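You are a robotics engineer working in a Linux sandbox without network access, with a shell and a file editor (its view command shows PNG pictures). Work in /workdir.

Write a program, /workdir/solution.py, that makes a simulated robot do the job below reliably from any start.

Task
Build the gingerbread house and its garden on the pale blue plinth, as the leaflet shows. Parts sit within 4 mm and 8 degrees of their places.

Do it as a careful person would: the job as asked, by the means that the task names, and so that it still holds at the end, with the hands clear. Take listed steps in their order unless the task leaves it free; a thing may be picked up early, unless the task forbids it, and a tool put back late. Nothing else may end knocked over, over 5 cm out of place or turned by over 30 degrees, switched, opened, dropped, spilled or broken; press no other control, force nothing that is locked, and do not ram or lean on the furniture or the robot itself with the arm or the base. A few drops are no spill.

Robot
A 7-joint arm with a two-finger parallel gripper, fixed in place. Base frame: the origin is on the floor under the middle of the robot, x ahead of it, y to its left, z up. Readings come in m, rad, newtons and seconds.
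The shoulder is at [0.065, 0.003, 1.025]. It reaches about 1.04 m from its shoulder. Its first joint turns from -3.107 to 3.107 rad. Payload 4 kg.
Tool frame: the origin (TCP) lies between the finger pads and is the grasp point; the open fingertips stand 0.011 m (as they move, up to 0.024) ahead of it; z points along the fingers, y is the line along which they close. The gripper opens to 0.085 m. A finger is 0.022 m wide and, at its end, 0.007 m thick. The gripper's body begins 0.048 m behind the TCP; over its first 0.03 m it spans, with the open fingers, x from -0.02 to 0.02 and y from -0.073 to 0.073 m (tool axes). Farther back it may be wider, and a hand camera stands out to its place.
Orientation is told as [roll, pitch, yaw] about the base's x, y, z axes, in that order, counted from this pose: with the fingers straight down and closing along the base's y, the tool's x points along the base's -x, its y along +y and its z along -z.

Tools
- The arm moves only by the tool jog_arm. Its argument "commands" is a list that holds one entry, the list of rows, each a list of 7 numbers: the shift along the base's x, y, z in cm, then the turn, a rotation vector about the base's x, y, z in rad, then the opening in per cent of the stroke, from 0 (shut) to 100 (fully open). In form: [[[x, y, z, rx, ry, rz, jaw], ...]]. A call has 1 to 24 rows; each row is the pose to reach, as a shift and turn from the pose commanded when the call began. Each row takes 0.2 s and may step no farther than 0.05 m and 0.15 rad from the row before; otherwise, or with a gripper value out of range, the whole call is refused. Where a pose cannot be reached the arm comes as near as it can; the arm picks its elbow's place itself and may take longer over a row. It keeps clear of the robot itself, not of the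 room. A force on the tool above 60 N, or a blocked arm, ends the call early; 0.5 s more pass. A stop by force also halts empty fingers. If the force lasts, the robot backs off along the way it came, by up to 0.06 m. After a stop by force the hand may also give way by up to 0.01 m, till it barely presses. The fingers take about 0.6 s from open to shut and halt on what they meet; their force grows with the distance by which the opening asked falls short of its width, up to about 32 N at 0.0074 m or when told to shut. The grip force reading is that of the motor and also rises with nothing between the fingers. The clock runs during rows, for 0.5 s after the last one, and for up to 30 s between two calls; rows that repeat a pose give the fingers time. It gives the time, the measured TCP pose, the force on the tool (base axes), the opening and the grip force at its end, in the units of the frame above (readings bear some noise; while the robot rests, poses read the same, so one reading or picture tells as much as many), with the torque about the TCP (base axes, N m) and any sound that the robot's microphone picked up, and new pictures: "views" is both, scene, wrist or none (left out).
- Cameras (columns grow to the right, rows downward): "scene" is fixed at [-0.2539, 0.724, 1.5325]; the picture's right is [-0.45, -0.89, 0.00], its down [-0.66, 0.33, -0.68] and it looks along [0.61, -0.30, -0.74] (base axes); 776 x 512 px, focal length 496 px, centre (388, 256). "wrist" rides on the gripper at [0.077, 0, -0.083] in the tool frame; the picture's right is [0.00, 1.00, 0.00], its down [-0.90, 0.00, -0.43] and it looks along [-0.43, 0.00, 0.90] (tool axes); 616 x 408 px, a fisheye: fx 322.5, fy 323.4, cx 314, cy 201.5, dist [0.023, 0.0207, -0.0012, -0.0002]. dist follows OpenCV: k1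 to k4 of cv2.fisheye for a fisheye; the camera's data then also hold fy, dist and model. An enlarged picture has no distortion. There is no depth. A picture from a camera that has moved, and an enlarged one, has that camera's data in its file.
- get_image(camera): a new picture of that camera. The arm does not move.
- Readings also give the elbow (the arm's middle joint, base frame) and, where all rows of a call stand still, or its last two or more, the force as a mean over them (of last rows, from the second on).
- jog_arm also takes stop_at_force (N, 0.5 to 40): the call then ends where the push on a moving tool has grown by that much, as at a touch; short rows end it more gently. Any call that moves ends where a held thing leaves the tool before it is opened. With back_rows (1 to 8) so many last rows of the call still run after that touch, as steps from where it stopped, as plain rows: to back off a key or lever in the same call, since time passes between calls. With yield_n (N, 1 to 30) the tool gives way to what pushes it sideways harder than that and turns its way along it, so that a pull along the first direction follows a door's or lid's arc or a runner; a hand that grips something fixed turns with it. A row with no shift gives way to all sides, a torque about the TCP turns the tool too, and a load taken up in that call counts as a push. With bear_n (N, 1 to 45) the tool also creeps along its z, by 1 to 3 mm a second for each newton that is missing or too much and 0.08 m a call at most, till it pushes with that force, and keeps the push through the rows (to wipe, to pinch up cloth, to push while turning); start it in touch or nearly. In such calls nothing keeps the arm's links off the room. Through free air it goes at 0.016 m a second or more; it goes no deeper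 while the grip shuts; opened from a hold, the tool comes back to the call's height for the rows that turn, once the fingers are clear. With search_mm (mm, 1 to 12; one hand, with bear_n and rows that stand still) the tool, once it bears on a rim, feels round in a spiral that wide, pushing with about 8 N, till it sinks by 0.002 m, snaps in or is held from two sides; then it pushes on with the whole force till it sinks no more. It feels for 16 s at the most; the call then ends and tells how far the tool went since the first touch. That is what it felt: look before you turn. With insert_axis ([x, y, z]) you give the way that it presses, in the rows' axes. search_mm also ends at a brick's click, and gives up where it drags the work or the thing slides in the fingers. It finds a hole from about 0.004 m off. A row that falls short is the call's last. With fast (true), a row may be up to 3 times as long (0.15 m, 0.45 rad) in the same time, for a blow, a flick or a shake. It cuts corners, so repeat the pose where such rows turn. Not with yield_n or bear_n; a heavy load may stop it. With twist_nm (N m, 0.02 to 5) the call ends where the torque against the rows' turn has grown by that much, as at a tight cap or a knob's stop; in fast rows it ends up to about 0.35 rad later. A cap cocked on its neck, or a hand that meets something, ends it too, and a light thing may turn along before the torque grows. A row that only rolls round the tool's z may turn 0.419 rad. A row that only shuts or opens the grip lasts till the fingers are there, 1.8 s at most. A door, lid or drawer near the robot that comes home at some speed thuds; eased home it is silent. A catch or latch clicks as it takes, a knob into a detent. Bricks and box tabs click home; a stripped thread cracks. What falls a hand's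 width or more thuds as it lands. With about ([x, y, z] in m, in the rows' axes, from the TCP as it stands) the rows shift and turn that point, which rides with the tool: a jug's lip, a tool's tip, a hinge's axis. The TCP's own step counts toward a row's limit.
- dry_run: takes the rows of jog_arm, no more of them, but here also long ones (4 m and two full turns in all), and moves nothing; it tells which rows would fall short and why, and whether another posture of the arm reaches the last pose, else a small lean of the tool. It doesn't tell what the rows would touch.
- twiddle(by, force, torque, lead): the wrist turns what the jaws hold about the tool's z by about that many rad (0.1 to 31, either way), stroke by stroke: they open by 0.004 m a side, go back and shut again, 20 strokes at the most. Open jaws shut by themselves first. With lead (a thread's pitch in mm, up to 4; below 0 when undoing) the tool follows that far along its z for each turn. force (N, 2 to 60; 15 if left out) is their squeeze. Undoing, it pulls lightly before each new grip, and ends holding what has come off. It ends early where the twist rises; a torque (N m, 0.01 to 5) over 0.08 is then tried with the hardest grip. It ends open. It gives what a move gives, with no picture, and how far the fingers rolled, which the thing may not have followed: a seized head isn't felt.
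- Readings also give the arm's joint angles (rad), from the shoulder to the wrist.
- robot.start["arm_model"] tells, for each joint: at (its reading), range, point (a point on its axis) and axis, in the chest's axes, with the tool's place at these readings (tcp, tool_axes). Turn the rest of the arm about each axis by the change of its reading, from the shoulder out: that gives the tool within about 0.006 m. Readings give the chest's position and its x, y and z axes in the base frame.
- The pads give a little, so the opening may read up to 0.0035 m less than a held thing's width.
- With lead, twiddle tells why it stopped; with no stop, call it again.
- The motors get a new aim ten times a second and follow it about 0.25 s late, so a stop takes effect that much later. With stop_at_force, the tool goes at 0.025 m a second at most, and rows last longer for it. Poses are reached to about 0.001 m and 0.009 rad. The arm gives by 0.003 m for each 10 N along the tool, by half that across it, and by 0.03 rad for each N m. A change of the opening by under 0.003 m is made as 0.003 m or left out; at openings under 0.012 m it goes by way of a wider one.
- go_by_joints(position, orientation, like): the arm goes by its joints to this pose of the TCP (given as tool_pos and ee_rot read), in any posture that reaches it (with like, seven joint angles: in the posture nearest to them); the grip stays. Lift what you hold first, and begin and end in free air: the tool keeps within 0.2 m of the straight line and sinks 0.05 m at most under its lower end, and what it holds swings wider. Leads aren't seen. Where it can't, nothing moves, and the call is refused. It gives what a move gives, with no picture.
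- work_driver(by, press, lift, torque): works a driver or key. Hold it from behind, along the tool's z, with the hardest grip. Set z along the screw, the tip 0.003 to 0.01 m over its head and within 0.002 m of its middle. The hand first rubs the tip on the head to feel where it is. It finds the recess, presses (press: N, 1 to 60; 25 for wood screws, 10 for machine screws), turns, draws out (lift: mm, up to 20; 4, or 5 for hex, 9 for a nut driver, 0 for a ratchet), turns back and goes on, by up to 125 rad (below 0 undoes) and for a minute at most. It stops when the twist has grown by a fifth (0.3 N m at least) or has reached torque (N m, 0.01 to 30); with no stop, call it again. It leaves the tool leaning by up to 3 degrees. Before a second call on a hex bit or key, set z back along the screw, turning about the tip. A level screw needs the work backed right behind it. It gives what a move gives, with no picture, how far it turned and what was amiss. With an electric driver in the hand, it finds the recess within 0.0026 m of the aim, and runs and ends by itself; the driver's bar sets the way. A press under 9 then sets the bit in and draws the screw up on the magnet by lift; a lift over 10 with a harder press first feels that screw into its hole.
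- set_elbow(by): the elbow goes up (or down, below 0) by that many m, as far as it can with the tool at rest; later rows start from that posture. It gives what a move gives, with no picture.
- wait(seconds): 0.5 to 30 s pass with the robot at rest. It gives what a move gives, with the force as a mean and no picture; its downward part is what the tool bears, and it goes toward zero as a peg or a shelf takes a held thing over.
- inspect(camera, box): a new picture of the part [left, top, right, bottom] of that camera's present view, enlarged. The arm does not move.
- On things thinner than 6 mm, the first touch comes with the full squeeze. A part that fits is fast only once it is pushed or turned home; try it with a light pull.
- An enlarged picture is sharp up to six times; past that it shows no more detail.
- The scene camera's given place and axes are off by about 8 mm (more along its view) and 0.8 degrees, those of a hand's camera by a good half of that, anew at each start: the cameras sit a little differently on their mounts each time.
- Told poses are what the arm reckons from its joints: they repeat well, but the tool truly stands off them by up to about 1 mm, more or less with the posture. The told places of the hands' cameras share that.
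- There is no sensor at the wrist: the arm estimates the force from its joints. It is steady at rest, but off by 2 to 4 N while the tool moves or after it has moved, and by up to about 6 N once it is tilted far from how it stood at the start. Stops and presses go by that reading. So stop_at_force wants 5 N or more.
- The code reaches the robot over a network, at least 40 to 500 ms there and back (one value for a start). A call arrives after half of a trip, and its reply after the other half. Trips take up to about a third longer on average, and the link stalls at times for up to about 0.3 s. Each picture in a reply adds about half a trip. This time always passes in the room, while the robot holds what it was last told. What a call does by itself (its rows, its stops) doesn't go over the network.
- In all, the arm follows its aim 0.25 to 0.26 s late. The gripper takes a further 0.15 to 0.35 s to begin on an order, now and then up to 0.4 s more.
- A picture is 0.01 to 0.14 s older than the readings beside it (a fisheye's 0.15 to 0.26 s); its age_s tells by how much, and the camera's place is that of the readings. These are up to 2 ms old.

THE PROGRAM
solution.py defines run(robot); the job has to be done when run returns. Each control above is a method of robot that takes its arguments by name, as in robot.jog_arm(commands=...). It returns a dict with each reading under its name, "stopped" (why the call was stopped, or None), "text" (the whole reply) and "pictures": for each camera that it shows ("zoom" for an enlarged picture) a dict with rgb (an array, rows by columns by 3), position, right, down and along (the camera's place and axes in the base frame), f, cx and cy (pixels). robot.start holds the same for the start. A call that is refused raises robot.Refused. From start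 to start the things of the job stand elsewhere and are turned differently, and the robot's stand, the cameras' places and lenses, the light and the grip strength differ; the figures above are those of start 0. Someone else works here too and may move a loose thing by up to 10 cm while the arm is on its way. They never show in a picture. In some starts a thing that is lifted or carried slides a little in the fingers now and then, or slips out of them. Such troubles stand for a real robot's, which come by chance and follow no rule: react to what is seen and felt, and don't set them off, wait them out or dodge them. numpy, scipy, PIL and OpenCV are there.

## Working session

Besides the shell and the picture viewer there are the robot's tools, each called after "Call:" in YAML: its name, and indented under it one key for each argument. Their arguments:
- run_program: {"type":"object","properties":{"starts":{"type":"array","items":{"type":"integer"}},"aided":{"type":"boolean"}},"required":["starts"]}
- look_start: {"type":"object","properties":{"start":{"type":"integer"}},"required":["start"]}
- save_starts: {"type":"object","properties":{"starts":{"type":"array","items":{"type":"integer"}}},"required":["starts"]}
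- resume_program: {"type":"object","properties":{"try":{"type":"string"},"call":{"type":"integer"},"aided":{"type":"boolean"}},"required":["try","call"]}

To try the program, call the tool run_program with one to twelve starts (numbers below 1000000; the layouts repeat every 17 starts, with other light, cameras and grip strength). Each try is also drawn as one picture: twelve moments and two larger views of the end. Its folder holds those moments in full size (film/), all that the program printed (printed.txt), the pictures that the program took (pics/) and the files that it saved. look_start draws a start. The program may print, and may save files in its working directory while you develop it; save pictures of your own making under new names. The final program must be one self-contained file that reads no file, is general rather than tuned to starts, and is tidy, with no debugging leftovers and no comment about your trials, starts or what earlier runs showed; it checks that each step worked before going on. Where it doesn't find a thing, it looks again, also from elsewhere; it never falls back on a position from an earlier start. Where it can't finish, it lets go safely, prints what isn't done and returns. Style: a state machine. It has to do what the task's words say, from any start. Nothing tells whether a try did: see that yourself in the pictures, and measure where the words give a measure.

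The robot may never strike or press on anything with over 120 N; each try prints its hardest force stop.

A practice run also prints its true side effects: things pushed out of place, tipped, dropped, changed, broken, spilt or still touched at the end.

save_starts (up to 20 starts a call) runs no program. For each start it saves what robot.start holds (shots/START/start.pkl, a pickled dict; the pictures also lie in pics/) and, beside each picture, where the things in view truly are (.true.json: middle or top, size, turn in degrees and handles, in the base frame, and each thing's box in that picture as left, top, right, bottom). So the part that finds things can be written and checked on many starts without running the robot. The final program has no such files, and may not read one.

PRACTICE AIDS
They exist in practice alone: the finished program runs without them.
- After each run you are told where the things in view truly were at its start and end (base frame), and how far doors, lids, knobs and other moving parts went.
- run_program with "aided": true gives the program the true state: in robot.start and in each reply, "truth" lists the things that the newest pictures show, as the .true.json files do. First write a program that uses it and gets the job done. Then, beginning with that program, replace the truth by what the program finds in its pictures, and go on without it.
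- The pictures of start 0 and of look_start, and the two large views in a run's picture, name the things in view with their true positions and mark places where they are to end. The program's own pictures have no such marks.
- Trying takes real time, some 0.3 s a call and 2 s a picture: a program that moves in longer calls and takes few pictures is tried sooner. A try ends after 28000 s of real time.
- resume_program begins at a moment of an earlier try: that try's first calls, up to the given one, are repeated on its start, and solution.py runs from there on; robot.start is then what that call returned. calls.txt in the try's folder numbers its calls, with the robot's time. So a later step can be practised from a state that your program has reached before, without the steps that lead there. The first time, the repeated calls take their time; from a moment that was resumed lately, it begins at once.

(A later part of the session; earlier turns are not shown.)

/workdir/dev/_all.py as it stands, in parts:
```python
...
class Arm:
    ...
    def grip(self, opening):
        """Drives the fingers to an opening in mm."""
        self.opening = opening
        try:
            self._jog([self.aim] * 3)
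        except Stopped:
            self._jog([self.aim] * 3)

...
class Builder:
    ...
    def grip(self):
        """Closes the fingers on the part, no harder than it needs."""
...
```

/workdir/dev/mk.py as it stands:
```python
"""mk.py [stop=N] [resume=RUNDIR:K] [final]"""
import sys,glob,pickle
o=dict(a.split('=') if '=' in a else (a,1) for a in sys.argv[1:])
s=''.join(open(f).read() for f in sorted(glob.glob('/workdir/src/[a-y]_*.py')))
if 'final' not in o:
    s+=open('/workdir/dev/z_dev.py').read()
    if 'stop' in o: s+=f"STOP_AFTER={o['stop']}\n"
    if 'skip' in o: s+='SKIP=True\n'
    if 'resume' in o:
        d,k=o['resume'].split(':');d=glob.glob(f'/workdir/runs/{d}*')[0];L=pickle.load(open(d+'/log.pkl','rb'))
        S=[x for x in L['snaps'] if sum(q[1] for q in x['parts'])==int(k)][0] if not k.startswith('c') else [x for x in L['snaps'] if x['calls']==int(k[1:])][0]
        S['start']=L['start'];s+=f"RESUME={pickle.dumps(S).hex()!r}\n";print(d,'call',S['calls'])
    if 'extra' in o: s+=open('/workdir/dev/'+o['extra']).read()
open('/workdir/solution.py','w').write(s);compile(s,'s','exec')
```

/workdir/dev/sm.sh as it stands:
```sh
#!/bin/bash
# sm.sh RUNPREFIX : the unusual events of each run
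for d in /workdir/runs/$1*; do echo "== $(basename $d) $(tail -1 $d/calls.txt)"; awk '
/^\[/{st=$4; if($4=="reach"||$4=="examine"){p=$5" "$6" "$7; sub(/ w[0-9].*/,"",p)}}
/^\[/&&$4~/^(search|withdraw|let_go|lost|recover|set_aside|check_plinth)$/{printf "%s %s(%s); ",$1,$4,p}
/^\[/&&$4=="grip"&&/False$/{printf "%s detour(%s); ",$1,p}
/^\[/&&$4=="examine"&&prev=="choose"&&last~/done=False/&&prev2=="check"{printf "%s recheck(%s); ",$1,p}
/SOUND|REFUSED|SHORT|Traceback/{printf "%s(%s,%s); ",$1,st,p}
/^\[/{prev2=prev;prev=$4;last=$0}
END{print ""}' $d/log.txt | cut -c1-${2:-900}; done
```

Call:
run_program:
  starts: [54,44]

```text
start 54: the program ran to its end; ended at 1139 s after 651 calls; force stops 0; side effects: none; picture: runs/027_start54/film.png
truly, at the start (base frame, m): candy stick middle [0.028, 0.523, 0.76], turned -45.0 degrees; window gable middle [0.279, 0.569, 0.781], turned -45.0 degrees; side wall middle [0.191, 0.658, 0.762], turned -45.0 degrees; side wall middle [0.159, 0.626, 0.762], turned -45.0 degrees; chocolate chimney middle [0.472, 0.015, 0.745], turned 126.0 degrees; door gable middle [0.248, 0.537, 0.781], turned -45.0 degrees; dark tree half middle [0.12, 0.601, 0.76], turned -45.0 degrees; dark tree half middle [0.18, 0.541, 0.76], turned -45.0 degrees; biscuit door middle [0.241, 0.481, 0.755], turned -45.0 degrees; gingerbread figure middle [0.209, 0.449, 0.763], turned -45.0 degrees; wafer fence middle [0.089, 0.569, 0.749], turned -45.0 degrees; wafer fence middle [0.149, 0.509, 0.749], turned -45.0 degrees; light tree half middle [0.431, 0.106, 0.759], turned -45.0 degrees; roof panel middle [0.622, 0.181, 0.736], turned -136.0 degrees; gumdrop middle [0.272, 0.756, 0.734], turned 160.0 degrees; light tree half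 middle [0.491, 0.046, 0.759], turned -45.0 degrees
truly, at the end (base frame, m): candy stick middle [0.028, 0.523, 0.76], turned -45.0 degrees; window gable middle [0.429, 0.386, 0.782], turned -45.0 degrees; side wall middle [0.364, 0.386, 0.763], turned -135.0 degrees; side wall middle [0.429, 0.321, 0.763], turned -135.0 degrees; chocolate chimney middle [0.419, 0.376, 0.851], turned -45.0 degrees; door gable middle [0.364, 0.321, 0.782], turned -45.0 degrees; dark tree half middle [0.12, 0.601, 0.76], turned -45.0 degrees; dark tree half middle [0.478, 0.286, 0.761], turned 136.0 degrees; biscuit door middle [0.241, 0.481, 0.755], turned -45.0 degrees; gingerbread figure middle [0.209, 0.449, 0.763], turned -45.0 degrees; wafer fence middle [0.089, 0.569, 0.749], turned -45.0 degrees; wafer fence middle [0.149, 0.509, 0.749], turned -45.0 degrees; light tree half middle [0.431, 0.106, 0.759], turned -45.0 degrees; roof panel middle [0.42, 0.329, 0.824], turned -45.0 degrees; gumdrop middle [0.272, 0.756, 0.734], turned 160.0 degrees; light tree half middle [0.491, 0.046, 0.759], turned -45.0 degrees
the left roof panel has left the fingers
not done: left dark tree half, left light tree half, right light tree half, door, figure, orange gumdrop, purple gumdrop, right candy stick, left candy stick, right fence, left fence

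start 44: the program ran to its end; ended at 786 s after 587 calls; force stops 0; side effects: none; picture: runs/027_start44/film.png
truly, at the start (base frame, m): candy stick middle [0.064, 0.559, 0.76], turned -45.0 degrees; window gable middle [0.315, 0.605, 0.781], turned -45.0 degrees; side wall middle [0.226, 0.693, 0.762], turned -45.0 degrees; side wall middle [0.195, 0.661, 0.762], turned -45.0 degrees; chocolate chimney middle [0.711, 0.112, 0.745], turned -48.0 degrees; door gable middle [0.283, 0.573, 0.781], turned -45.0 degrees; dark tree half middle [0.156, 0.636, 0.76], turned -45.0 degrees; dark tree half middle [0.216, 0.576, 0.76], turned -45.0 degrees; biscuit door middle [0.276, 0.516, 0.755], turned -45.0 degrees; gingerbread figure middle [0.244, 0.484, 0.763], turned -45.0 degrees; wafer fence middle [0.124, 0.605, 0.749], turned -45.0 degrees; wafer fence middle [0.184, 0.544, 0.749], turned -45.0 degrees; light tree half middle [0.467, 0.141, 0.759], turned -45.0 degrees; roof panel middle [0.346, 0.179, 0.735], turned 45.0 degrees; gumdrop middle [0.004, 0.553, 0.74], turned -11.0 degrees; light tree half middle [0.527, 0.081, 0.759], turned -45.0 degrees
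truly, at the end (base frame, m): candy stick middle [0.064, 0.559, 0.76], turned -45.0 degrees; window gable middle [0.464, 0.421, 0.782], turned -45.0 degrees; side wall middle [0.464, 0.356, 0.763], turned 45.0 degrees; door gable middle [0.399, 0.356, 0.782], turned -45.0 degrees; dark tree half middle [0.156, 0.636, 0.76], turned -45.0 degrees; dark tree half middle [0.513, 0.321, 0.761], turned -45.0 degrees; biscuit door middle [0.276, 0.516, 0.755], turned -45.0 degrees; gingerbread figure middle [0.244, 0.484, 0.763], turned -45.0 degrees; wafer fence middle [0.124, 0.605, 0.749], turned -45.0 degrees; wafer fence middle [0.184, 0.544, 0.749], turned -45.0 degrees; light tree half middle [0.467, 0.141, 0.759], turned -45.0 degrees; roof panel middle [0.455, 0.365, 0.824], turned -45.0 degrees; gumdrop middle [0.004, 0.553, 0.74], turned -11.0 degrees; light tree half middle [0.527, 0.081, 0.759], turned -45.0 degrees; candy stick middle [0.099, 0.523, 0.76], turned -45.0 degrees; gumdrop middle [0.308, 0.286, 0.74], turned -136.0 degrees
not done: left dark tree half, left light tree half, right light tree half, door, figure, orange gumdrop, purple gumdrop, right candy stick, left candy stick, right fence, left fence
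```

```bash
cd /workdir && dev/sm.sh 027; grep -n "DISPLACED\|choose\|locate ridge\|examine ROLL\|ask 10.5" runs/027_start54/log.txt | sed -e 's/  */ /g' -e 's/\[ /[/g' | cut -c1-130 | head -40; grep -n -B14 -A6 "\] lost" runs/027_start54/log.txt | sed -e 's/  */ /g' -e 's/\[ /[/g' | cut -c1-150
```

```text
== 027_start44 587 786.2 s set_elbow
[370 detour(right roof panel); [403 detour(right roof panel); 
== 027_start54 651 1138.8 s set_elbow
[211 lost(left roof panel); [213 search(left roof panel); [400 detour(right roof panel); [434 detour(right roof panel); [514 search(ridge roll); 
32: locate ridge roll m0.37 [-0. -397. -10.] up[-0. -0. 1.] x[0.9 0.4 -0. ]
51:[38 t69 c26] choose w85.0 g0.1 F[-1. 1. -2.] 
73:[75 t142 c27] choose door gable w15.6 g0.0 F[-1. 2. -2.] off[-0.5 0.9 0.1][-0. -0. -0.1] done=True
95:[110 t188 c28] choose window gable w15.6 g0.1 F[-0. 2. -1.] off[-0.2 0.8 0.3][-0.3 -0. -0. ] done=True
117:[149 t252 c37] choose right wall w15.6 g0.1 F[0. 2. -2.] off[-0.3 -0.4 1.1][-0.3 -0. -0.1] done=True
139:[188 t316 c47] choose left wall w15.6 g0.0 F[-1. 0. -2.] off[-0.3 -0.3 1.2][0.1 0. -0.1] done=True
182:[267 t461 c53] choose left roof panel w27.3 g0.1 F[-1. 2. -0.] off[0.6 0.5 0.7][-0.4 0.1 -0. ] done=True
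204:[308 t527 c55] choose right roof panel w27.3 g0.1 F[1. 1. -2.] off[0.5 0. 0.7][-0.1 0.5 -0.3] done=True
206: fit80 examine ROLL m0.49 d[0.6 0. 1. ][-2. 0.1 -0.1]
213: ask 10.5 -> 12.1/2.8
228:[344 t588 c65] choose ridge roll w22.2 g0.0 F[-1. 1. -2.] off[0.1 0.7 1.6][-0.3 0.1 -0. ] done=True
253:[388 t659 c68] choose chimney w44.9 g0.0 F[0. 2. -2.] off[0.3 0.4 1. ][-0. -0.1 -0.1] done=True
254:DISPLACED
273:[421 t727 c79] choose chimney w44.9 g0.1 F[-1. 2. -2.] off[0. 0. 0.][0. 0. 0.] done=False
282: ask 10.5 -> 11.7/4.0
292:[455 t797 c91] choose ridge roll w21.8 g0.0 F[1. 1. -1.] off[0. 0. 0.][0. 0. 0.] done=False
314:[495 t860 c94] choose right roof panel w27.3 g0.0 F[-2. 1. -1.] off[0.6 -0.2 1. ][0.5 0.5 -0.3] done=True
316: fit122 examine ROLL m0.47 d[0.2 -5.8 2.4][1.7 -0. 0.1]
322: fit124 examine ROLL m0.00 d[-0.3 0. -0. ][0. 0.5 0.3]
331: locate ridge roll m0.40 [120. -316. -10.] up[-0. -0. 1.] x[-0. 1. -0.]
334: fit125 examine ROLL m0.54 d[0.2 0.6 -0.8][6.8 -1.6 0. ]
341: ask 10.5 -> 11.7/2.8
356:[567 t1003 c112] choose ridge roll w22.2 g0.1 F[-1. 2. -2.] off[-1.3 0.4 1.6][-0.6 -0.2 -0.2] done=True
381:[610 t1075 c115] choose chimney w44.9 g0.1 F[1. 1. -2.] off[0.1 0.4 1.1][0.1 -0.1 -0. ] done=True
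138- fit54 confirm WALL m0.66 d[-0.3 -0.3 1.2][0.1 0. -0.1]
139-[188 t316 c47] choose left wall w15.6 g0.0 F[-1. 0. -2.] off[-0.3 -0.3 1.2][0.1 0. -0.1] done=True
140-[188 t316 c47] examine left roof panel w15.6 g0.0 F[-1. 0. -2.] 
141- fit55 examine PANEL m0.62 d[0.3 -1.2 0.8][0.7 0.6 -0.4]
142-[196 t333 c47] reach left roof panel w15.6 g0.0 F[-0. 2. 0.] 
143- fit56 sight_part PANEL m0.74 d[0.5 -0.3 0.8][0.5 -0. 0.2]
144-[201 t346 c48] grip w30.8 g0.0 F[0. 3. 1.] plan 0.1 g0.0 pk0.0 z[-0. 0.1 -1. ] x[0.3 -1. -0.1] -> z[-0. -0.6 -0.8] x[1. -0. -0.] r2 True
145- fit57 sight_part PANEL m0.75 d[-0.3 0. 0. ][0.2 0.2 -0.1]
146- ask 16.0 -> 17.9/4.3
147- ask 15.5 -> 17.9/6.3
148-[206 t354 c48] lift w17.9 g6.3 F[0. 3. 1.] 
149- STOPPED jog_arm stopped in row 9: the held thing left the tool; the commanded pose is [0.5862, -0.0857, 0.7896] [-0.3, 1.3, -1.8] 0.016 0.0
150- fit58 sight_held PLINTH q0.90 d[0.4 0.1 0.9][-0. -0. 0.1]
151- fit59 sight_held PANEL m0.06 d[4.7 0.1 -0.5][-0. 1.4 -0.2]
152:[211 t357 c48] lost w16.0 g0.0 F[-0. 2. -2.] 
153-[213 t364 c48] search left roof panel w26.9 g0.1 F[1. 1. -2.] 
154- at_rest left roof panel m0.60 [-146. -444. -9.] up[-0.1 0. 1. ] x[0.3 -1. -0.1]
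155- at_rest left roof panel m0.04 [-139. -495. -10.] up[-0. 0. 1.] x[0.1 -1. -0. ]
156- at_rest left roof panel m0.08 [-163. -382. -5.] up[-0.1 0. 1. ] x[0.3 -1. -0.1]
157- at_rest left roof panel m0.00 [-315. -511. -11.] up[0. -0. 1.] x[0.5 0.9 0. ]
158- locate left roof panel m0.60 [-146. -444. -9.] up[-0.1 0. 1. ] x[0.3 -1. -0.1]
```

View /workdir/runs/027_start54/film.png

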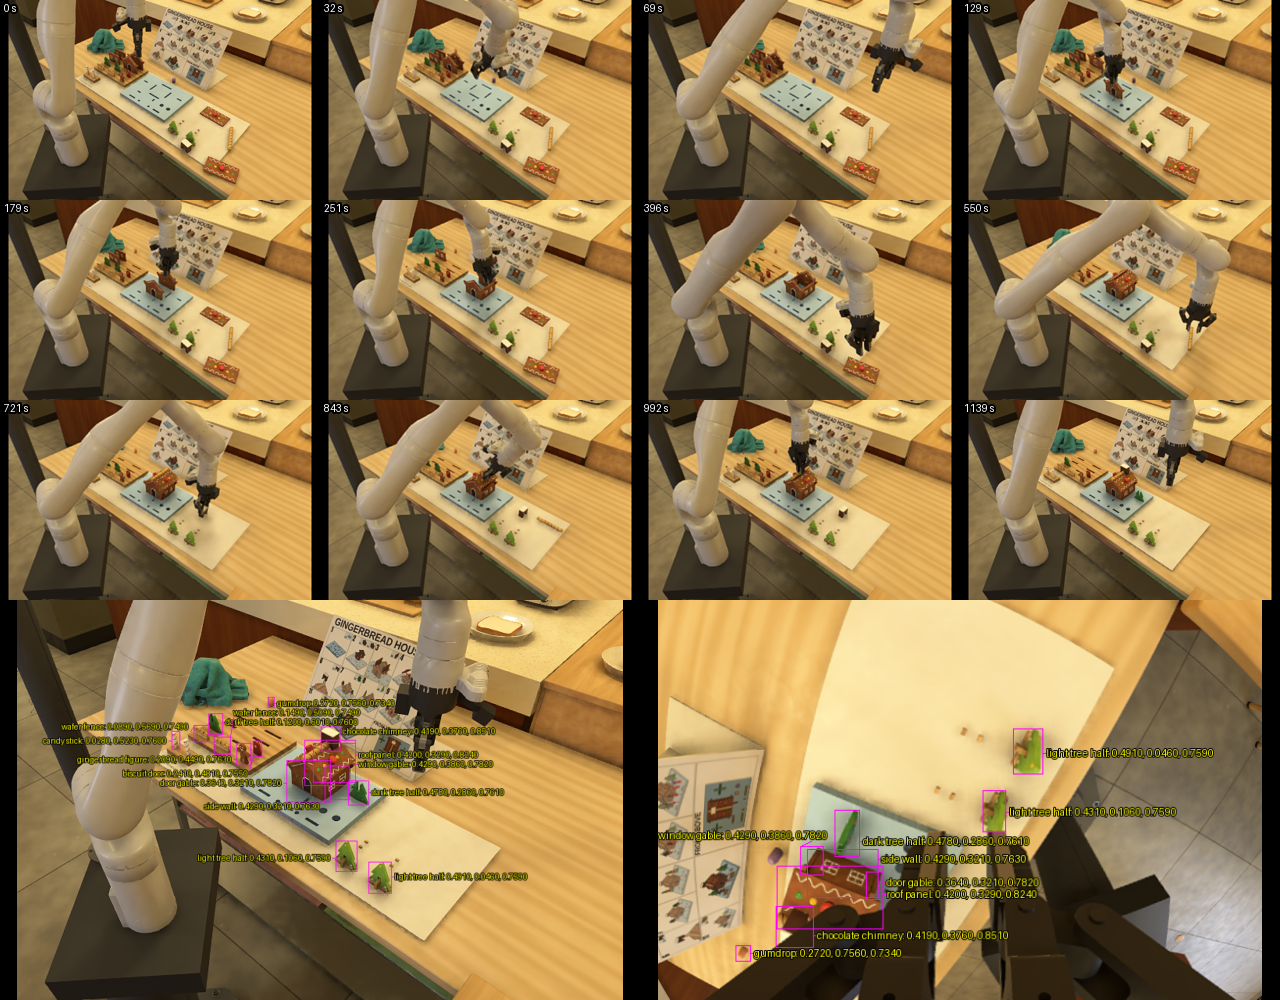

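```bash
cd /workdir && python dev/mk.py; grep -c "^\[.*grip.*False$" runs/02[346]_*/log.txt | awk -F: '{s+=$2}END{print s}'; dev/sm.sh 02[346] 2000 | grep -o "detour([a-z ]*)" | sort | uniq -c
```

```text
8
      3 detour(chimney)
      2 detour(left wall)
      3 detour(orange gumdrop)
```

Call:
run_program:
  starts: [53,44,59,60,61,62,63,64,65,66]

```text
start 53: the program ran to its end; ended at 1558 s after 1090 calls; force stops 0; side effects: none; picture: runs/028_start53/film.png
truly, at the start (base frame, m): candy stick middle [0.028, 0.665, 0.76], turned -45.0 degrees; window gable middle [0.279, 0.711, 0.781], turned -45.0 degrees; side wall middle [0.191, 0.799, 0.762], turned -45.0 degrees; side wall middle [0.159, 0.767, 0.762], turned -45.0 degrees; chocolate chimney middle [0.547, 0.238, 0.745], turned 53.0 degrees; door gable middle [0.248, 0.679, 0.781], turned -45.0 degrees; dark tree half middle [0.12, 0.742, 0.76], turned -45.0 degrees; dark tree half middle [0.18, 0.682, 0.76], turned -45.0 degrees; biscuit door middle [0.241, 0.622, 0.755], turned -45.0 degrees; gingerbread figure middle [0.209, 0.59, 0.763], turned -45.0 degrees; wafer fence middle [0.089, 0.711, 0.749], turned -45.0 degrees; wafer fence middle [0.149, 0.651, 0.749], turned -45.0 degrees; light tree half middle [0.431, 0.247, 0.759], turned -45.0 degrees; roof panel middle [0.603, 0.382, 0.736], turned 126.0 degrees; gumdrop middle [0.042, 0.698, 0.74], turned 160.0 degrees; light tree half middle [0.491, 0.187, 0.759], turned -45.0 degrees
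truly, at the end (base frame, m): candy stick middle [0.293, 0.434, 0.761], turned -45.0 degrees; window gable middle [0.429, 0.527, 0.782], turned -45.0 degrees; side wall middle [0.429, 0.462, 0.763], turned -135.0 degrees; chocolate chimney middle [0.419, 0.518, 0.851], turned -45.0 degrees; door gable middle [0.364, 0.462, 0.782], turned -45.0 degrees; dark tree half middle [0.328, 0.577, 0.761], turned 136.0 degrees; dark tree half middle [0.478, 0.427, 0.761], turned -45.0 degrees; biscuit door middle [0.359, 0.433, 0.756], turned -135.0 degrees; gingerbread figure middle [0.294, 0.498, 0.764], turned -45.0 degrees; wafer fence middle [0.261, 0.466, 0.75], turned -45.0 degrees; wafer fence middle [0.367, 0.36, 0.75], turned -45.0 degrees; light tree half middle [0.328, 0.577, 0.775], turned -135.0 degrees; roof panel middle [0.372, 0.519, 0.824], turned -45.0 degrees; gumdrop middle [0.395, 0.395, 0.744], turned 174.0 degrees; light tree half middle [0.478, 0.428, 0.775], turned 45.0 degrees; roof panel middle [0.42, 0.471, 0.824], turned -45.0 degrees
stopped: stopped in row 11: the held thing left the tool; the commanded pose is now the measured one
the left roof panel has left the fingers
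the house and its garden are built

start 44: the program ran to its end; ended at 1143 s after 927 calls; force stops 0; side effects: none; picture: runs/028_start44/film.png
truly, at the start (base frame, m): candy stick middle [0.064, 0.559, 0.76], turned -45.0 degrees; window gable middle [0.315, 0.605, 0.781], turned -45.0 degrees; side wall middle [0.226, 0.693, 0.762], turned -45.0 degrees; side wall middle [0.195, 0.661, 0.762], turned -45.0 degrees; chocolate chimney middle [0.711, 0.112, 0.745], turned -48.0 degrees; door gable middle [0.283, 0.573, 0.781], turned -45.0 degrees; dark tree half middle [0.156, 0.636, 0.76], turned -45.0 degrees; dark tree half middle [0.216, 0.576, 0.76], turned -45.0 degrees; biscuit door middle [0.276, 0.516, 0.755], turned -45.0 degrees; gingerbread figure middle [0.244, 0.484, 0.763], turned -45.0 degrees; wafer fence middle [0.124, 0.605, 0.749], turned -45.0 degrees; wafer fence middle [0.184, 0.544, 0.749], turned -45.0 degrees; light tree half middle [0.467, 0.141, 0.759], turned -45.0 degrees; roof panel middle [0.346, 0.179, 0.735], turned 45.0 degrees; gumdrop middle [0.004, 0.553, 0.74], turned -11.0 degrees; light tree half middle [0.527, 0.081, 0.759], turned -45.0 degrees
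truly, at the end (base frame, m): candy stick middle [0.329, 0.328, 0.761], turned -31.0 degrees; window gable middle [0.464, 0.422, 0.782], turned -45.0 degrees; side wall middle [0.464, 0.356, 0.763], turned 45.0 degrees; chocolate chimney middle [0.454, 0.412, 0.851], turned 135.0 degrees; door gable middle [0.399, 0.356, 0.782], turned -45.0 degrees; dark tree half middle [0.364, 0.471, 0.761], turned 136.0 degrees; dark tree half middle [0.513, 0.321, 0.761], turned -45.0 degrees; biscuit door middle [0.395, 0.327, 0.756], turned -135.0 degrees; gingerbread figure middle [0.329, 0.393, 0.764], turned -45.0 degrees; wafer fence middle [0.297, 0.36, 0.75], turned -45.0 degrees; wafer fence middle [0.402, 0.254, 0.75], turned 135.0 degrees; light tree half middle [0.364, 0.472, 0.775], turned 46.0 degrees; roof panel middle [0.456, 0.366, 0.824], turned 135.0 degrees; gumdrop middle [0.431, 0.289, 0.744], turned 6.0 degrees; light tree half middle [0.514, 0.321, 0.775], turned 45.0 degrees; roof panel middle [0.408, 0.413, 0.824], turned -45.0 degrees
the house and its garden are built

start 59: the program ran to its end; ended at 1300 s after 931 calls; force stops 0; side effects: none; picture: runs/028_start59/film.png
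truly, at the start (base frame, m): candy stick middle [0.028, 0.665, 0.76], turned -45.0 degrees; window gable middle [0.279, 0.711, 0.781], turned -45.0 degrees; side wall middle [0.191, 0.799, 0.762], turned -45.0 degrees; side wall middle [0.159, 0.767, 0.762], turned -45.0 degrees; chocolate chimney middle [0.291, 0.291, 0.739], turned 132.0 degrees; door gable middle [0.247, 0.679, 0.781], turned -45.0 degrees; dark tree half middle [0.12, 0.742, 0.76], turned -45.0 degrees; dark tree half middle [0.18, 0.682, 0.76], turned -45.0 degrees; biscuit door middle [0.24, 0.622, 0.755], turned -45.0 degrees; gingerbread figure middle [0.209, 0.59, 0.763], turned -45.0 degrees; wafer fence middle [0.088, 0.711, 0.749], turned -45.0 degrees; wafer fence middle [0.148, 0.651, 0.749], turned -45.0 degrees; light tree half middle [0.431, 0.247, 0.759], turned -45.0 degrees; roof panel middle [0.68, 0.188, 0.736], turned -178.0 degrees; gumdrop middle [0.0, 0.767, 0.734], turned 60.0 degrees; light tree half middle [0.491, 0.187, 0.759], turned -45.0 degrees
truly, at the end (base frame, m): candy stick middle [0.293, 0.435, 0.761], turned -30.0 degrees; window gable middle [0.428, 0.528, 0.782], turned -45.0 degrees; side wall middle [0.363, 0.528, 0.763], turned -135.0 degrees; side wall middle [0.429, 0.462, 0.763], turned -135.0 degrees; chocolate chimney middle [0.418, 0.518, 0.851], turned 135.0 degrees; door gable middle [0.363, 0.462, 0.782], turned -45.0 degrees; dark tree half middle [0.328, 0.577, 0.761], turned 135.0 degrees; dark tree half middle [0.478, 0.427, 0.761], turned -45.0 degrees; biscuit door middle [0.359, 0.433, 0.756], turned -134.0 degrees; gingerbread figure middle [0.293, 0.499, 0.764], turned -44.0 degrees; wafer fence middle [0.261, 0.466, 0.75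], turned 135.0 degrees; wafer fence middle [0.367, 0.36, 0.75], turned 135.0 degrees; light tree half middle [0.328, 0.577, 0.775], turned -135.0 degrees; roof panel middle [0.372, 0.519, 0.824], turned 135.0 degrees; gumdrop middle [0.395, 0.394, 0.744], turned 48.0 degrees; light tree half middle [0.478, 0.427, 0.775], turned 45.0 degrees
stopped: stopped in row 6: the held thing left the tool; the commanded pose is now the measured one
the ridge roll has left the fingers
the house and its garden are built

start 60: the program ran to its end; ended at 1562 s after 903 calls; force stops 0; side effects: none; picture: runs/028_start60/film.png
truly, at the start (base frame, m): candy stick middle [0.064, 0.488, 0.76], turned -45.0 degrees; window gable middle [0.315, 0.534, 0.781], turned -45.0 degrees; side wall middle [0.226, 0.622, 0.762], turned -45.0 degrees; side wall middle [0.195, 0.59, 0.762], turned -45.0 degrees; chocolate chimney middle [0.749, 0.147, 0.742], turned -97.0 degrees; door gable middle [0.283, 0.502, 0.781], turned -45.0 degrees; dark tree half middle [0.156, 0.566, 0.76], turned -45.0 degrees; dark tree half middle [0.216, 0.506, 0.76], turned -45.0 degrees; biscuit door middle [0.276, 0.445, 0.755], turned -45.0 degrees; gingerbread figure middle [0.244, 0.414, 0.763], turned -45.0 degrees; wafer fence middle [0.124, 0.534, 0.749], turned -45.0 degrees; wafer fence middle [0.184, 0.474, 0.749], turned -45.0 degrees; light tree half middle [0.467, 0.071, 0.759], turned -45.0 degrees; roof panel middle [0.658, 0.192, 0.736], turned -50.0 degrees; gumdrop middle [0.279, 0.639, 0.734], turned -15.0 degrees; light tree half middle [0.527, 0.01, 0.759], turned -45.0 degrees
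truly, at the end (base frame, m): candy stick middle [0.328, 0.257, 0.761], turned -15.0 degrees; window gable middle [0.464, 0.35, 0.782], turned -45.0 degrees; side wall middle [0.398, 0.351, 0.763], turned 45.0 degrees; side wall middle [0.464, 0.285, 0.763], turned 45.0 degrees; chocolate chimney middle [0.454, 0.341, 0.851], turned -45.0 degrees; door gable middle [0.399, 0.286, 0.782], turned -45.0 degrees; dark tree half middle [0.364, 0.4, 0.761], turned 135.0 degrees; dark tree half middle [0.513, 0.25, 0.761], turned -46.0 degrees; biscuit door middle [0.395, 0.256, 0.756], turned -135.0 degrees; gingerbread figure middle [0.329, 0.322, 0.764], turned -46.0 degrees; wafer fence middle [0.296, 0.289, 0.75], turned 135.0 degrees; wafer fence middle [0.402, 0.183, 0.75], turned 135.0 degrees; light tree half middle [0.363, 0.4, 0.775], turned 45.0 degrees; roof panel middle [0.407, 0.342, 0.824], turned -45.0 degrees; gumdrop middle [0.43, 0.218, 0.744], turned 12.0 degrees; light tree half middle [0.513, 0.25, 0.775], turned -135.0 degrees
the house and its garden are built

start 61: the program ran to its end; ended at 1093 s after 872 calls; force stops 0; side effects: none; picture: runs/028_start61/film.png
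truly, at the start (base frame, m): candy stick middle [0.064, 0.559, 0.76], turned -45.0 degrees; window gable middle [0.315, 0.605, 0.781], turned -45.0 degrees; side wall middle [0.226, 0.693, 0.762], turned -45.0 degrees; side wall middle [0.195, 0.661, 0.762], turned -45.0 degrees; chocolate chimney middle [0.711, 0.112, 0.745], turned -48.0 degrees; door gable middle [0.283, 0.573, 0.781], turned -45.0 degrees; dark tree half middle [0.156, 0.636, 0.76], turned -45.0 degrees; dark tree half middle [0.216, 0.576, 0.76], turned -45.0 degrees; biscuit door middle [0.276, 0.516, 0.755], turned -45.0 degrees; gingerbread figure middle [0.244, 0.484, 0.763], turned -45.0 degrees; wafer fence middle [0.124, 0.605, 0.749], turned -45.0 degrees; wafer fence middle [0.184, 0.544, 0.749], turned -45.0 degrees; light tree half middle [0.467, 0.141, 0.759], turned -45.0 degrees; roof panel middle [0.346, 0.179, 0.735], turned 45.0 degrees; gumdrop middle [0.004, 0.553, 0.74], turned -11.0 degrees; light tree half middle [0.527, 0.081, 0.759], turned -45.0 degrees
truly, at the end (base frame, m): candy stick middle [0.328, 0.328, 0.761], turned 0.0 degrees; window gable middle [0.464, 0.421, 0.782], turned -45.0 degrees; side wall middle [0.399, 0.422, 0.763], turned -135.0 degrees; side wall middle [0.465, 0.356, 0.763], turned 45.0 degrees; chocolate chimney middle [0.454, 0.411, 0.851], turned 135.0 degrees; door gable middle [0.399, 0.356, 0.782], turned -45.0 degrees; dark tree half middle [0.364, 0.471, 0.761], turned 135.0 degrees; dark tree half middle [0.514, 0.321, 0.761], turned -45.0 degrees; biscuit door middle [0.395, 0.327, 0.756], turned -135.0 degrees; gingerbread figure middle [0.329, 0.392, 0.764], turned -45.0 degrees; wafer fence middle [0.297, 0.36, 0.75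], turned 135.0 degrees; wafer fence middle [0.402, 0.254, 0.75], turned -45.0 degrees; light tree half middle [0.364, 0.47, 0.775], turned 45.0 degrees; roof panel middle [0.408, 0.412, 0.824], turned 135.0 degrees; gumdrop middle [0.43, 0.289, 0.744], turned -163.0 degrees; light tree half middle [0.514, 0.321, 0.775], turned 45.0 degrees
the house and its garden are built

start 62: the program ran to its end; ended at 1188 s after 896 calls; force stops 0; side effects: none; picture: runs/028_start62/film.png
truly, at the start (base frame, m): candy stick middle [0.099, 0.523, 0.76], turned -45.0 degrees; window gable middle [0.35, 0.569, 0.781], turned -45.0 degrees; side wall middle [0.262, 0.658, 0.762], turned -45.0 degrees; side wall middle [0.23, 0.626, 0.762], turned -45.0 degrees; chocolate chimney middle [0.738, 0.052, 0.745], turned 53.0 degrees; door gable middle [0.318, 0.537, 0.781], turned -45.0 degrees; dark tree half middle [0.191, 0.601, 0.76], turned -45.0 degrees; dark tree half middle [0.251, 0.541, 0.76], turned -45.0 degrees; biscuit door middle [0.311, 0.481, 0.755], turned -45.0 degrees; gingerbread figure middle [0.279, 0.449, 0.763], turned -45.0 degrees; wafer fence middle [0.159, 0.569, 0.749], turned -45.0 degrees; wafer fence middle [0.219, 0.509, 0.749], turned -45.0 degrees; light tree half middle [0.502, 0.106, 0.759], turned -45.0 degrees; roof panel middle [0.619, 0.191, 0.736], turned -62.0 degrees; gumdrop middle [0.079, 0.676, 0.734], turned 139.0 degrees; light tree half middle [0.562, 0.046, 0.759], turned -45.0 degrees
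truly, at the end (base frame, m): candy stick middle [0.364, 0.293, 0.761], turned -105.0 degrees; window gable middle [0.499, 0.386, 0.782], turned -45.0 degrees; side wall middle [0.434, 0.386, 0.763], turned -135.0 degrees; side wall middle [0.5, 0.321, 0.763], turned 45.0 degrees; chocolate chimney middle [0.49, 0.376, 0.851], turned -45.0 degrees; door gable middle [0.434, 0.321, 0.782], turned -45.0 degrees; dark tree half middle [0.399, 0.436, 0.761], turned 135.0 degrees; dark tree half middle [0.549, 0.286, 0.761], turned -45.0 degrees; biscuit door middle [0.43, 0.291, 0.756], turned 45.0 degrees; gingerbread figure middle [0.364, 0.357, 0.764], turned -45.0 degrees; wafer fence middle [0.332, 0.325, 0.75], turned 134.0 degrees; wafer fence middle [0.438, 0.219, 0.75], turned -45.0 degrees; light tree half middle [0.399, 0.436, 0.775], turned 45.0 degrees; roof panel middle [0.49, 0.329, 0.824], turned -45.0 degrees; gumdrop middle [0.465, 0.254, 0.744], turned 83.0 degrees; light tree half middle [0.549, 0.286, 0.775], turned -135.0 degrees
the house and its garden are built

start 63: the program ran to its end; ended at 1443 s after 1120 calls; force stops 0; side effects: none; picture: runs/028_start63/film.png
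truly, at the start (base frame, m): candy stick middle [0.39, 0.5, 0.76], turned -90.0 degrees; window gable middle [0.6, 0.355, 0.781], turned -90.0 degrees; side wall middle [0.6, 0.48, 0.762], turned -90.0 degrees; side wall middle [0.555, 0.48, 0.762], turned -90.0 degrees; chocolate chimney middle [0.351, -0.233, 0.745], turned -90.0 degrees; door gable middle [0.555, 0.355, 0.781], turned -90.0 degrees; dark tree half middle [0.51, 0.49, 0.76], turned -90.0 degrees; dark tree half middle [0.51, 0.405, 0.76], turned -90.0 degrees; biscuit door middle [0.51, 0.32, 0.755], turned -90.0 degrees; gingerbread figure middle [0.465, 0.32, 0.763], turned -90.0 degrees; wafer fence middle [0.465, 0.49, 0.749], turned -90.0 degrees; wafer fence middle [0.465, 0.405, 0.749], turned -90.0 degrees; light tree half middle [0.38, -0.08, 0.759], turned -90.0 degrees; roof panel middle [0.605, -0.122, 0.736], turned -50.0 degrees; gumdrop middle [0.32, 0.455, 0.734], turned -80.0 degrees; light tree half middle [0.38, -0.165, 0.759], turned -90.0 degrees
truly, at the end (base frame, m): candy stick middle [0.414, 0.15, 0.761], turned 167.0 degrees; window gable middle [0.576, 0.12, 0.782], turned -90.0 degrees; side wall middle [0.53, 0.073, 0.763], turned 180.0 degrees; chocolate chimney middle [0.563, 0.12, 0.851], turned 90.0 degrees; door gable middle [0.484, 0.12, 0.782], turned -90.0 degrees; dark tree half middle [0.54, 0.226, 0.761], turned -90.0 degrees; dark tree half middle [0.54, 0.014, 0.761], turned 90.0 degrees; biscuit door middle [0.46, 0.102, 0.756], turned -179.0 degrees; gingerbread figure middle [0.46, 0.195, 0.764], turned -90.0 degrees; wafer fence middle [0.414, 0.195, 0.75], turned -90.0 degrees; wafer fence middle [0.414, 0.045, 0.75], turned -90.0 degrees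; light tree half middle [0.54, 0.226, 0.775], turned 180.0 degrees; roof panel middle [0.53, 0.086, 0.824], turned -90.0 degrees; gumdrop middle [0.458, 0.05, 0.744], turned 159.0 degrees; light tree half middle [0.54, 0.014, 0.775], turned 0.0 degrees; roof panel middle [0.53, 0.154, 0.824], turned 90.0 degrees
stopped: the orange gumdrop is caught and pries the fingers open
stopped: stopped in row 8: the held thing left the tool; the commanded pose is now the measured one
the orange gumdrop has left the fingers
the house and its garden are built

start 64: the program ran to its end; ended at 1248 s after 866 calls; force stops 0; side effects: none; picture: runs/028_start64/film.png
truly, at the start (base frame, m): candy stick middle [0.064, 0.629, 0.76], turned -45.0 degrees; window gable middle [0.315, 0.675, 0.781], turned -45.0 degrees; side wall middle [0.226, 0.764, 0.762], turned -45.0 degrees; side wall middle [0.194, 0.732, 0.762], turned -45.0 degrees; chocolate chimney middle [0.473, 0.109, 0.739], turned 117.0 degrees; door gable middle [0.283, 0.643, 0.781], turned -45.0 degrees; dark tree half middle [0.156, 0.707, 0.76], turned -45.0 degrees; dark tree half middle [0.216, 0.647, 0.76], turned -45.0 degrees; biscuit door middle [0.276, 0.587, 0.755], turned -45.0 degrees; gingerbread figure middle [0.244, 0.555, 0.763], turned -45.0 degrees; wafer fence middle [0.124, 0.675, 0.749], turned -45.0 degrees; wafer fence middle [0.184, 0.615, 0.749], turned -45.0 degrees; light tree half middle [0.467, 0.212, 0.759], turned -45.0 degrees; roof panel middle [0.652, 0.342, 0.736], turned 80.0 degrees; gumdrop middle [0.097, 0.53, 0.74], turned -35.0 degrees; light tree half middle [0.527, 0.152, 0.759], turned -45.0 degrees
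truly, at the end (base frame, m): candy stick middle [0.328, 0.399, 0.761], turned -105.0 degrees; window gable middle [0.464, 0.492, 0.782], turned -45.0 degrees; side wall middle [0.398, 0.493, 0.763], turned -135.0 degrees; side wall middle [0.464, 0.427, 0.763], turned -135.0 degrees; chocolate chimney middle [0.454, 0.482, 0.851], turned 135.0 degrees; door gable middle [0.399, 0.427, 0.782], turned -45.0 degrees; dark tree half middle [0.363, 0.541, 0.761], turned 135.0 degrees; dark tree half middle [0.513, 0.392, 0.761], turned -45.0 degrees; biscuit door middle [0.395, 0.397, 0.756], turned -135.0 degrees; gingerbread figure middle [0.329, 0.463, 0.764], turned -45.0 degrees; wafer fence middle [0.297, 0.431, 0.75], turned 136.0 degrees; wafer fence middle [0.403, 0.325, 0.75], turned 135.0 degrees; light tree half middle [0.363, 0.542, 0.775], turned 45.0 degrees; roof panel middle [0.455, 0.436, 0.824], turned -45.0 degrees; gumdrop middle [0.43, 0.359, 0.744], turned -132.0 degrees; light tree half middle [0.513, 0.391, 0.775], turned 45.0 degrees
the house and its garden are built

start 65: the program ran to its end; ended at 1174 s after 855 calls; force stops 0; side effects: none; picture: runs/028_start65/film.png
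truly, at the start (base frame, m): candy stick middle [0.39, 0.5, 0.76], turned -90.0 degrees; window gable middle [0.6, 0.355, 0.781], turned -90.0 degrees; side wall middle [0.6, 0.48, 0.762], turned -90.0 degrees; side wall middle [0.555, 0.48, 0.762], turned -90.0 degrees; chocolate chimney middle [0.416, -0.1, 0.745], turned -85.0 degrees; door gable middle [0.555, 0.355, 0.781], turned -90.0 degrees; dark tree half middle [0.51, 0.49, 0.76], turned -90.0 degrees; dark tree half middle [0.51, 0.405, 0.76], turned -90.0 degrees; biscuit door middle [0.51, 0.32, 0.755], turned -90.0 degrees; gingerbread figure middle [0.465, 0.32, 0.763], turned -90.0 degrees; wafer fence middle [0.465, 0.49, 0.749], turned -90.0 degrees; wafer fence middle [0.465, 0.405, 0.749], turned -90.0 degrees; light tree half middle [0.38, -0.08, 0.759], turned -90.0 degrees; roof panel middle [0.55, -0.09, 0.736], turned -90.0 degrees; gumdrop middle [0.639, 0.545, 0.734], turned 82.0 degrees; light tree half middle [0.38, -0.165, 0.759], turned -90.0 degrees
truly, at the end (base frame, m): candy stick middle [0.414, 0.15, 0.761], turned -135.0 degrees; window gable middle [0.576, 0.12, 0.782], turned -90.0 degrees; side wall middle [0.53, 0.167, 0.763], turned 0.0 degrees; side wall middle [0.53, 0.074, 0.763], turned -180.0 degrees; chocolate chimney middle [0.562, 0.12, 0.851], turned 90.0 degrees; door gable middle [0.484, 0.12, 0.782], turned -90.0 degrees; dark tree half middle [0.54, 0.226, 0.761], turned 90.0 degrees; dark tree half middle [0.54, 0.014, 0.761], turned -91.0 degrees; biscuit door middle [0.46, 0.102, 0.756], turned -180.0 degrees; gingerbread figure middle [0.46, 0.195, 0.764], turned -90.0 degrees; wafer fence middle [0.414, 0.195, 0.75], turned 90.0 degrees; wafer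 fence middle [0.414, 0.045, 0.75], turned 90.0 degrees; light tree half middle [0.54, 0.227, 0.775], turned 0.0 degrees; roof panel middle [0.53, 0.154, 0.824], turned -90.0 degrees; gumdrop middle [0.458, 0.05, 0.744], turned 114.0 degrees; light tree half middle [0.54, 0.014, 0.775], turned 0.0 degrees
the house and its garden are built

start 66: the program ran to its end; ended at 1188 s after 969 calls; force stops 0; side effects: none; picture: runs/028_start66/film.png
truly, at the start (base frame, m): candy stick middle [0.028, 0.523, 0.76], turned -45.0 degrees; window gable middle [0.279, 0.569, 0.781], turned -45.0 degrees; side wall middle [0.191, 0.658, 0.762], turned -45.0 degrees; side wall middle [0.159, 0.626, 0.762], turned -45.0 degrees; chocolate chimney middle [0.366, 0.118, 0.745], turned 145.0 degrees; door gable middle [0.247, 0.537, 0.781], turned -45.0 degrees; dark tree half middle [0.12, 0.601, 0.76], turned -45.0 degrees; dark tree half middle [0.18, 0.541, 0.76], turned -45.0 degrees; biscuit door middle [0.24, 0.481, 0.755], turned -45.0 degrees; gingerbread figure middle [0.209, 0.449, 0.763], turned -45.0 degrees; wafer fence middle [0.088, 0.569, 0.749], turned -45.0 degrees; wafer fence middle [0.148, 0.509, 0.749], turned -45.0 degrees; light tree half middle [0.431, 0.106, 0.759], turned -45.0 degrees; roof panel middle [0.543, 0.209, 0.736], turned 138.0 degrees; gumdrop middle [0.107, 0.501, 0.74], turned -131.0 degrees; light tree half middle [0.491, 0.046, 0.759], turned -45.0 degrees
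truly, at the end (base frame, m): candy stick middle [0.029, 0.524, 0.76], turned -45.0 degrees; window gable middle [0.431, 0.389, 0.783], turned -45.0 degrees; side wall middle [0.43, 0.322, 0.763], turned 45.0 degrees; chocolate chimney middle [0.419, 0.377, 0.851], turned -45.0 degrees; door gable middle [0.365, 0.322, 0.782], turned -45.0 degrees; dark tree half middle [0.329, 0.437, 0.761], turned 136.0 degrees; dark tree half middle [0.479, 0.287, 0.761], turned -45.0 degrees; biscuit door middle [0.36, 0.293, 0.756], turned -135.0 degrees; gingerbread figure middle [0.295, 0.359, 0.764], turned -46.0 degrees; wafer fence middle [0.089, 0.57, 0.749], turned -45.0 degrees; wafer fence middle [0.149, 0.51, 0.749], turned -45.0 degrees; light tree half middle [0.329, 0.438, 0.775], turned 46.0 degrees; roof panel middle [0.373, 0.378, 0.824], turned -45.0 degrees; gumdrop middle [0.396, 0.254, 0.744], turned 99.0 degrees; light tree half middle [0.479, 0.287, 0.775], turned 45.0 degrees; roof panel middle [0.421, 0.33, 0.824], turned -45.0 degrees
stopped: the arm fell short of its goal
stopped: the arm fell short of its goal
stopped: the arm fell short of its goal
stopped: the arm fell short of its goal
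stopped: the arm fell short of its goal
stopped: the arm fell short of its goal
stopped: the arm fell short of its goal
not done: right candy stick, left candy stick, right fence, left fence
```

```bash
cd /workdir && dev/sm.sh 028 700
```

```text
== 028_start44 927 1142.9 s jog_arm
[707 withdraw(right candy stick); [718 withdraw(right candy stick); [729 withdraw(right candy stick); [740 withdraw(right candy stick); [751 withdraw(right candy stick); [855 recheck(right fence); 
== 028_start53 1090 1558.0 s jog_arm
[161 detour(left wall); [254 recover(left roof panel); [258 lost(left roof panel); [260 search(left roof panel); [674 withdraw(figure); [695 withdraw(figure); SHORT(insert,figure); [716 withdraw(figure); 
== 028_start59 931 1299.8 s set_elbow
[163 detour(left wall); [333 recover(ridge roll); [337 lost(ridge roll); [339 search(ridge roll); 
== 028_start60 903 1561.6 s jog_arm

== 028_start61 872 1092.9 s jog_arm
[706 recheck(right candy stick); [793 check_plinth(right fence); 
== 028_start62 896 1187.7 s set_elbow
[850 search(chimney); 
== 028_start63 1120 1442.5 s jog_arm
[649 withdraw(orange gumdrop); [670 recheck(orange gumdrop); [696 let_go(orange gumdrop); [724 let_go(orange gumdrop); [754 let_go(orange gumdrop); SHORT(insert,orange gumdrop); [797 withdraw(orange gumdrop); [802 recover(orange gumdrop); SHORT(recover,orange gumdrop); [809 recover(orange gumdrop); [813 lost(orange gumdrop); [815 search(orange gumdrop); [1027 withdraw(right fence); 
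== 028_start64 866 1247.7 s set_elbow

== 028_start65 855 1173.6 s jog_arm

== 028_start66 969 1187.8 s set_elbow
[304 recheck(ridge roll); [700 withdraw(right candy stick); [721 withdraw(right candy stick); [737 withdraw(right candy stick); [753 withdraw(right candy stick); [769 withdraw(right candy stick); [785 withdraw(right candy stick); [786 set_aside(right candy stick); [806 withdraw(right candy stick); [819 withdraw(right candy stick); [832 withdraw(right candy stick); [849 withdraw(right candy stick); [866 withdraw(right candy stick); SHORT(insert,right candy stick); SHORT(insert,right candy stick); [872 recover(right candy stick); SHORT(approach,right candy stick); SHORT(approach,right candy stick); [884 recover(right candy stick); SHORT(insert,right candy stick); SHORT(insert,right candy stick
```

```bash
cd /workdir && grep -n "choose" runs/028_start66/log.txt | tail -12 | cut -c1-60; awk '/^\[/{c=substr($1,2)+0} c>=790' runs/028_start66/log.txt | sed -e 's/  */ /g' -e 's/\[ /[/g' | cut -c1-190 | head -60
```

```text
183:[267 t377 c64] choose right roof panel w27.2 g0.1 F[-1. 
207:[304 t430 c75] choose ridge roll w22.0 g0.0 F[-0. -0. -2
210:[311 t439 c75] choose ridge roll w22.0 g0.1 F[ 0. -0. -2
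234:[353 t503 c80] choose chimney w44.8 g0.1 F[ 1.  1. -1.] 
256:[388 t542 c83] choose right dark tree half w16.0 g0.1 F[
278:[425 t587 c85] choose left dark tree half w16.0 g0.0 F[ 
302:[468 t641 c87] choose left light tree half w15.6 g0.0 F[
326:[510 t689 c89] choose right light tree half w15.6 g0.1 F
348:[547 t735 c95] choose door w15.6 g0.1 F[ 1. -0. -1.] off
370:[586 t778 c97] choose figure w16.0 g0.2 F[ 0. -1. -1.] o
395:[629 t839 c104] choose orange gumdrop w27.2 g0.0 F[-0.  
418:[673 t900 c107] choose purple gumdrop w27.2 g0.0 F[ 1.  
[794 t1015 c117] align w10.0 g24.2 F[1. -1. -0.] off[-1.3 -0.3 42.7][-0.3 1.7 0.5] done=False
 fit227 sight_held CANDY m0.43 d[-0.3 -0.1 0. ][-0.1 0.8 0. ]
[797 t1016 c117] insert w10.0 g24.1 F[1. -2. -1.] off[-0.5 0.4 17.2][-0.1 0.9 -0. ] done=False
 fit228 sight_held CANDY m0.43 d[0.3 -0.1 1.7][0.3 -2.4 0.1]
 STOPPED jog_arm stopped in row 6: the force on the tool changed by as much as was aske [0.064, 0.4873, 0.7915] [-0.9, 1.2, -0.1] 0.01 23.8
 fit229 sight_held CANDY m0.34 d[-1.2 -0.1 1.6][-0.2 0.6 0. ]
[806 t1024 c118] withdraw w10.0 g23.8 F[-2. 2. -0.] off[-2.5 -0.3 8.8][-0.1 -0.8 0.2] done=False
[807 t1027 c118] align w10.0 g24.6 F[-2. 1. -1.] off[-2.5 -0.3 8.8][-0.1 -0.8 0.2] done=False
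 fit230 sight_held CANDY m0.50 d[0.5 -0.1 -2. ][0. 1.5 0.1]
[810 t1027 c118] insert w10.0 g23.8 F[-2. -0. -1.] off[-0.7 -0.3 15.5][-0.1 0.3 0.3] done=False
 fit231 sight_held CANDY m0.35 d[-0.6 -0.1 0.6][0.5 -0.9 0.1]
 STOPPED jog_arm stopped in row 6: the force on the tool changed by as much as was aske [0.0643, 0.4873, 0.792] [-2.3, 0.4, 1.4] 0.01 24.1
 fit232 sight_held CANDY m0.35 d[-1.2 -0.3 1.2][-0.6 0.9 0.2]
[819 t1036 c119] withdraw w10.0 g23.9 F[-3. 1. 0.] off[-3.3 -0.6 9. ][-0.3 0.4 0.6] done=False
[820 t1038 c119] align w10.0 g24.1 F[-2. -0. -1.] off[-3.3 -0.6 9. ][-0.3 0.4 0.6] done=False
 fit233 sight_held CANDY m0.46 d[1.3 0.3 -1.8][0.4 -0.3 -0.1]
[823 t1039 c119] insert w10.0 g24.2 F[-2. -0. -0.] off[-0.5 -0.4 15.7][0.2 -0.3 0.3] done=False
 fit234 sight_held CANDY m0.44 d[0.6 -0.1 0.8][-0.3 -2.2 -0.1]
 STOPPED jog_arm stopped in row 6: the force on the tool changed by as much as was aske [0.0646, 0.4868, 0.7915] [0.3, 0.2, -1.2] 0.01 23.9
 fit235 sight_held CANDY m0.34 d[-0.4 -0.2 0.3][0.6 -0.9 0.2]
[832 t1048 c120] withdraw w10.0 g23.1 F[1. 0. -1.] off[-1.6 -0.4 7.7][0.9 -2.5 0.1] done=False
[833 t1050 c120] align w10.0 g24.1 F[1. 1. -0.] off[-1.6 -0.4 7.7][0.9 -2.5 0.1] done=False
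 fit236 sight_held CANDY m0.43 d[-0.5 0. -1.1][0.1 1.1 -0. ]
[837 t1053 c120] align w10.0 g23.8 F[1. 0. -2.] off[-1.4 -0.5 16.7][0.8 -1.2 0.1] done=False
 fit237 sight_held CANDY m0.44 d[-0.3 0. -1.5][0.7 2.2 0.1]
[840 t1054 c121] insert w10.0 g23.8 F[0. 1. -1.] off[-0.7 0. 15.4][0.6 2.2 0.3] done=False
 fit238 sight_held CANDY m0.36 d[-1.2 0.4 0.9][0.8 -0. -0.2]
 STOPPED jog_arm stopped in row 6: the force on the tool changed by as much as was aske [0.0648, 0.4874, 0.7913] [-0.9, -0.8, 1.0] 0.01 24.1
 fit239 sight_held CANDY m0.36 d[-1.4 0. 0.6][0.2 -0.1 0.1]
[849 t1062 c121] withdraw w10.0 g23.7 F[-1. -1. 0.] off[-4.2 -0.1 7. ][0.9 -0.2 0.2] done=False
[850 t1065 c121] align w10.0 g24.3 F[0. -0. -2.] off[-4.2 -0.1 7. ][0.9 -0.2 0.2] done=False
 fit240 sight_held CANDY m0.43 d[1.5 -0.3 -1.6][-0.5 0.9 0.1]
[854 t1068 c122] align w10.0 g24.1 F[1. -0. -1.] off[-1.8 -0.3 15.9][0.4 0.7 0.2] done=False
 fit241 sight_held CANDY m0.47 d[0.7 -0.1 -0.5][0.5 1. 0.1]
[857 t1069 c122] insert w10.0 g23.6 F[1. 0. -0.] off[0.1 -0.5 16.9][0.4 1.2 -0.3] done=False
 fit242 sight_held CANDY m0.34 d[-1.2 0.3 1.6][0.5 -1.1 -0.1]
 STOPPED jog_arm stopped in row 6: the force on the tool changed by as much as was aske [0.0651, 0.4884, 0.7914] [0.8, 0.2, 0.1] 0.01 23.4
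 fit243 sight_held CANDY m0.49 d[2.4 -0.3 13. ][-0.5 -0.9 0.4]
[866 t1077 c123] withdraw w10.0 g23.9 F[-0. 1. -1.] off[-0.6 -0.3 19.6][-0.2 -1.3 0.1] done=False
[867 t1080 c123] align w10.0 g23.7 F[-0. 1. -1.] off[-0.6 -0.3 19.6][-0.2 -1.3 0.1] done=False
 fit244 sight_held CANDY m0.47 d[0. -0.1 -0.1][-0.4 0.1 0.2]
[870 t1081 c123] insert w10.0 g23.1 F[-0. 1. -1.] off[-0.6 -0.3 19.7][-0.9 -1.4 0.3] done=False
 SHORT [-0. 0. -0.004 -0.002 0.004 0.002] [1.67 0.77 0.12 1.61 -0.03 0.84 -2.36] [1.6 0.77 0. 1.61 0.08 0.84 -2.46]
 SHORT [-0. 0. -0.004 -0.002 0.004 0.002] [1.67 0.77 0.12 1.61 -0.03 0.84 -2.36] [1.6 0.77 0. 1.61 0.08 0.84 -2.46]
[872 t1084 c123] recover w10.0 g24.1 F[-1. -1. 6.] 
 fit245 sight_held CANDY m0.44 d[0.1 0.2 0.1][-0.3 -0.4 -0.1]
[877 t1089 c123] carry w10.0 g24.1 F[2. -0. -2.] 
[878 t1091 c123] approach w10.0 g23.9 F[2. -0. -2.] 
 fit246 sight_held CANDY m0.45 d[0.1 -0.1 0.7][0.3 -2.5 0. ]
 SHORT [0.001 0. -0.003 0.001 0.002 0.001] [1.65 0.75 0.11 1.65 -0.05 0.79 -2.33] [1.58 0.75 0. 1.65 0.06 0.79 -2.42]
 SHORT [0.001 0. -0.003 0.001 0.002 0.001] [1.65 0.75 0.11 1.65 -0.05 0.79 -2.33] [1.58 0.75 0. 1.65 0.06 0.79 -2.42]
[884 t1097 c124] recover w10.0 g24.3 F[1. -3. 7.] 
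 fit247 sight_held CANDY m0.43 d[-0.1 0. -1. ][-0.6 1.7 0. ]
[888 t1101 c124] carry w10.0 g23.9 F[2. 1. -2.] 
[889 t1102 c124] approach w10.0 g23.9 F[2. -1. -1.] 
 fit248 sight_held CANDY m0.41 d[0. 0. 0.7][0.1 -1.1 -0. ]
[894 t1107 c124] align w10.0 g24.2 F[0. -3. 6.] off[0.8 0.4 42.7][0.1 -1.1 -0.1] done=False
 fit249 sight_held CANDY m0.43 d[-0.3 -0. -0.8][-0.4 0.3 0.1]
[897 t1108 c125] insert w10.0 g23.7 F[0. -3. 6.] off[-0.1 -0.5 19. ][-0.3 0. -0. ] done=False
 SHORT [0. 0. -0.004 -0.003 0.001 0.001] [1.66 0.76 0.12 1.64 -0.04 0.79 -2.35] [1.59 0.75 0. 1.64 0.07 0.79 -2.44]
```

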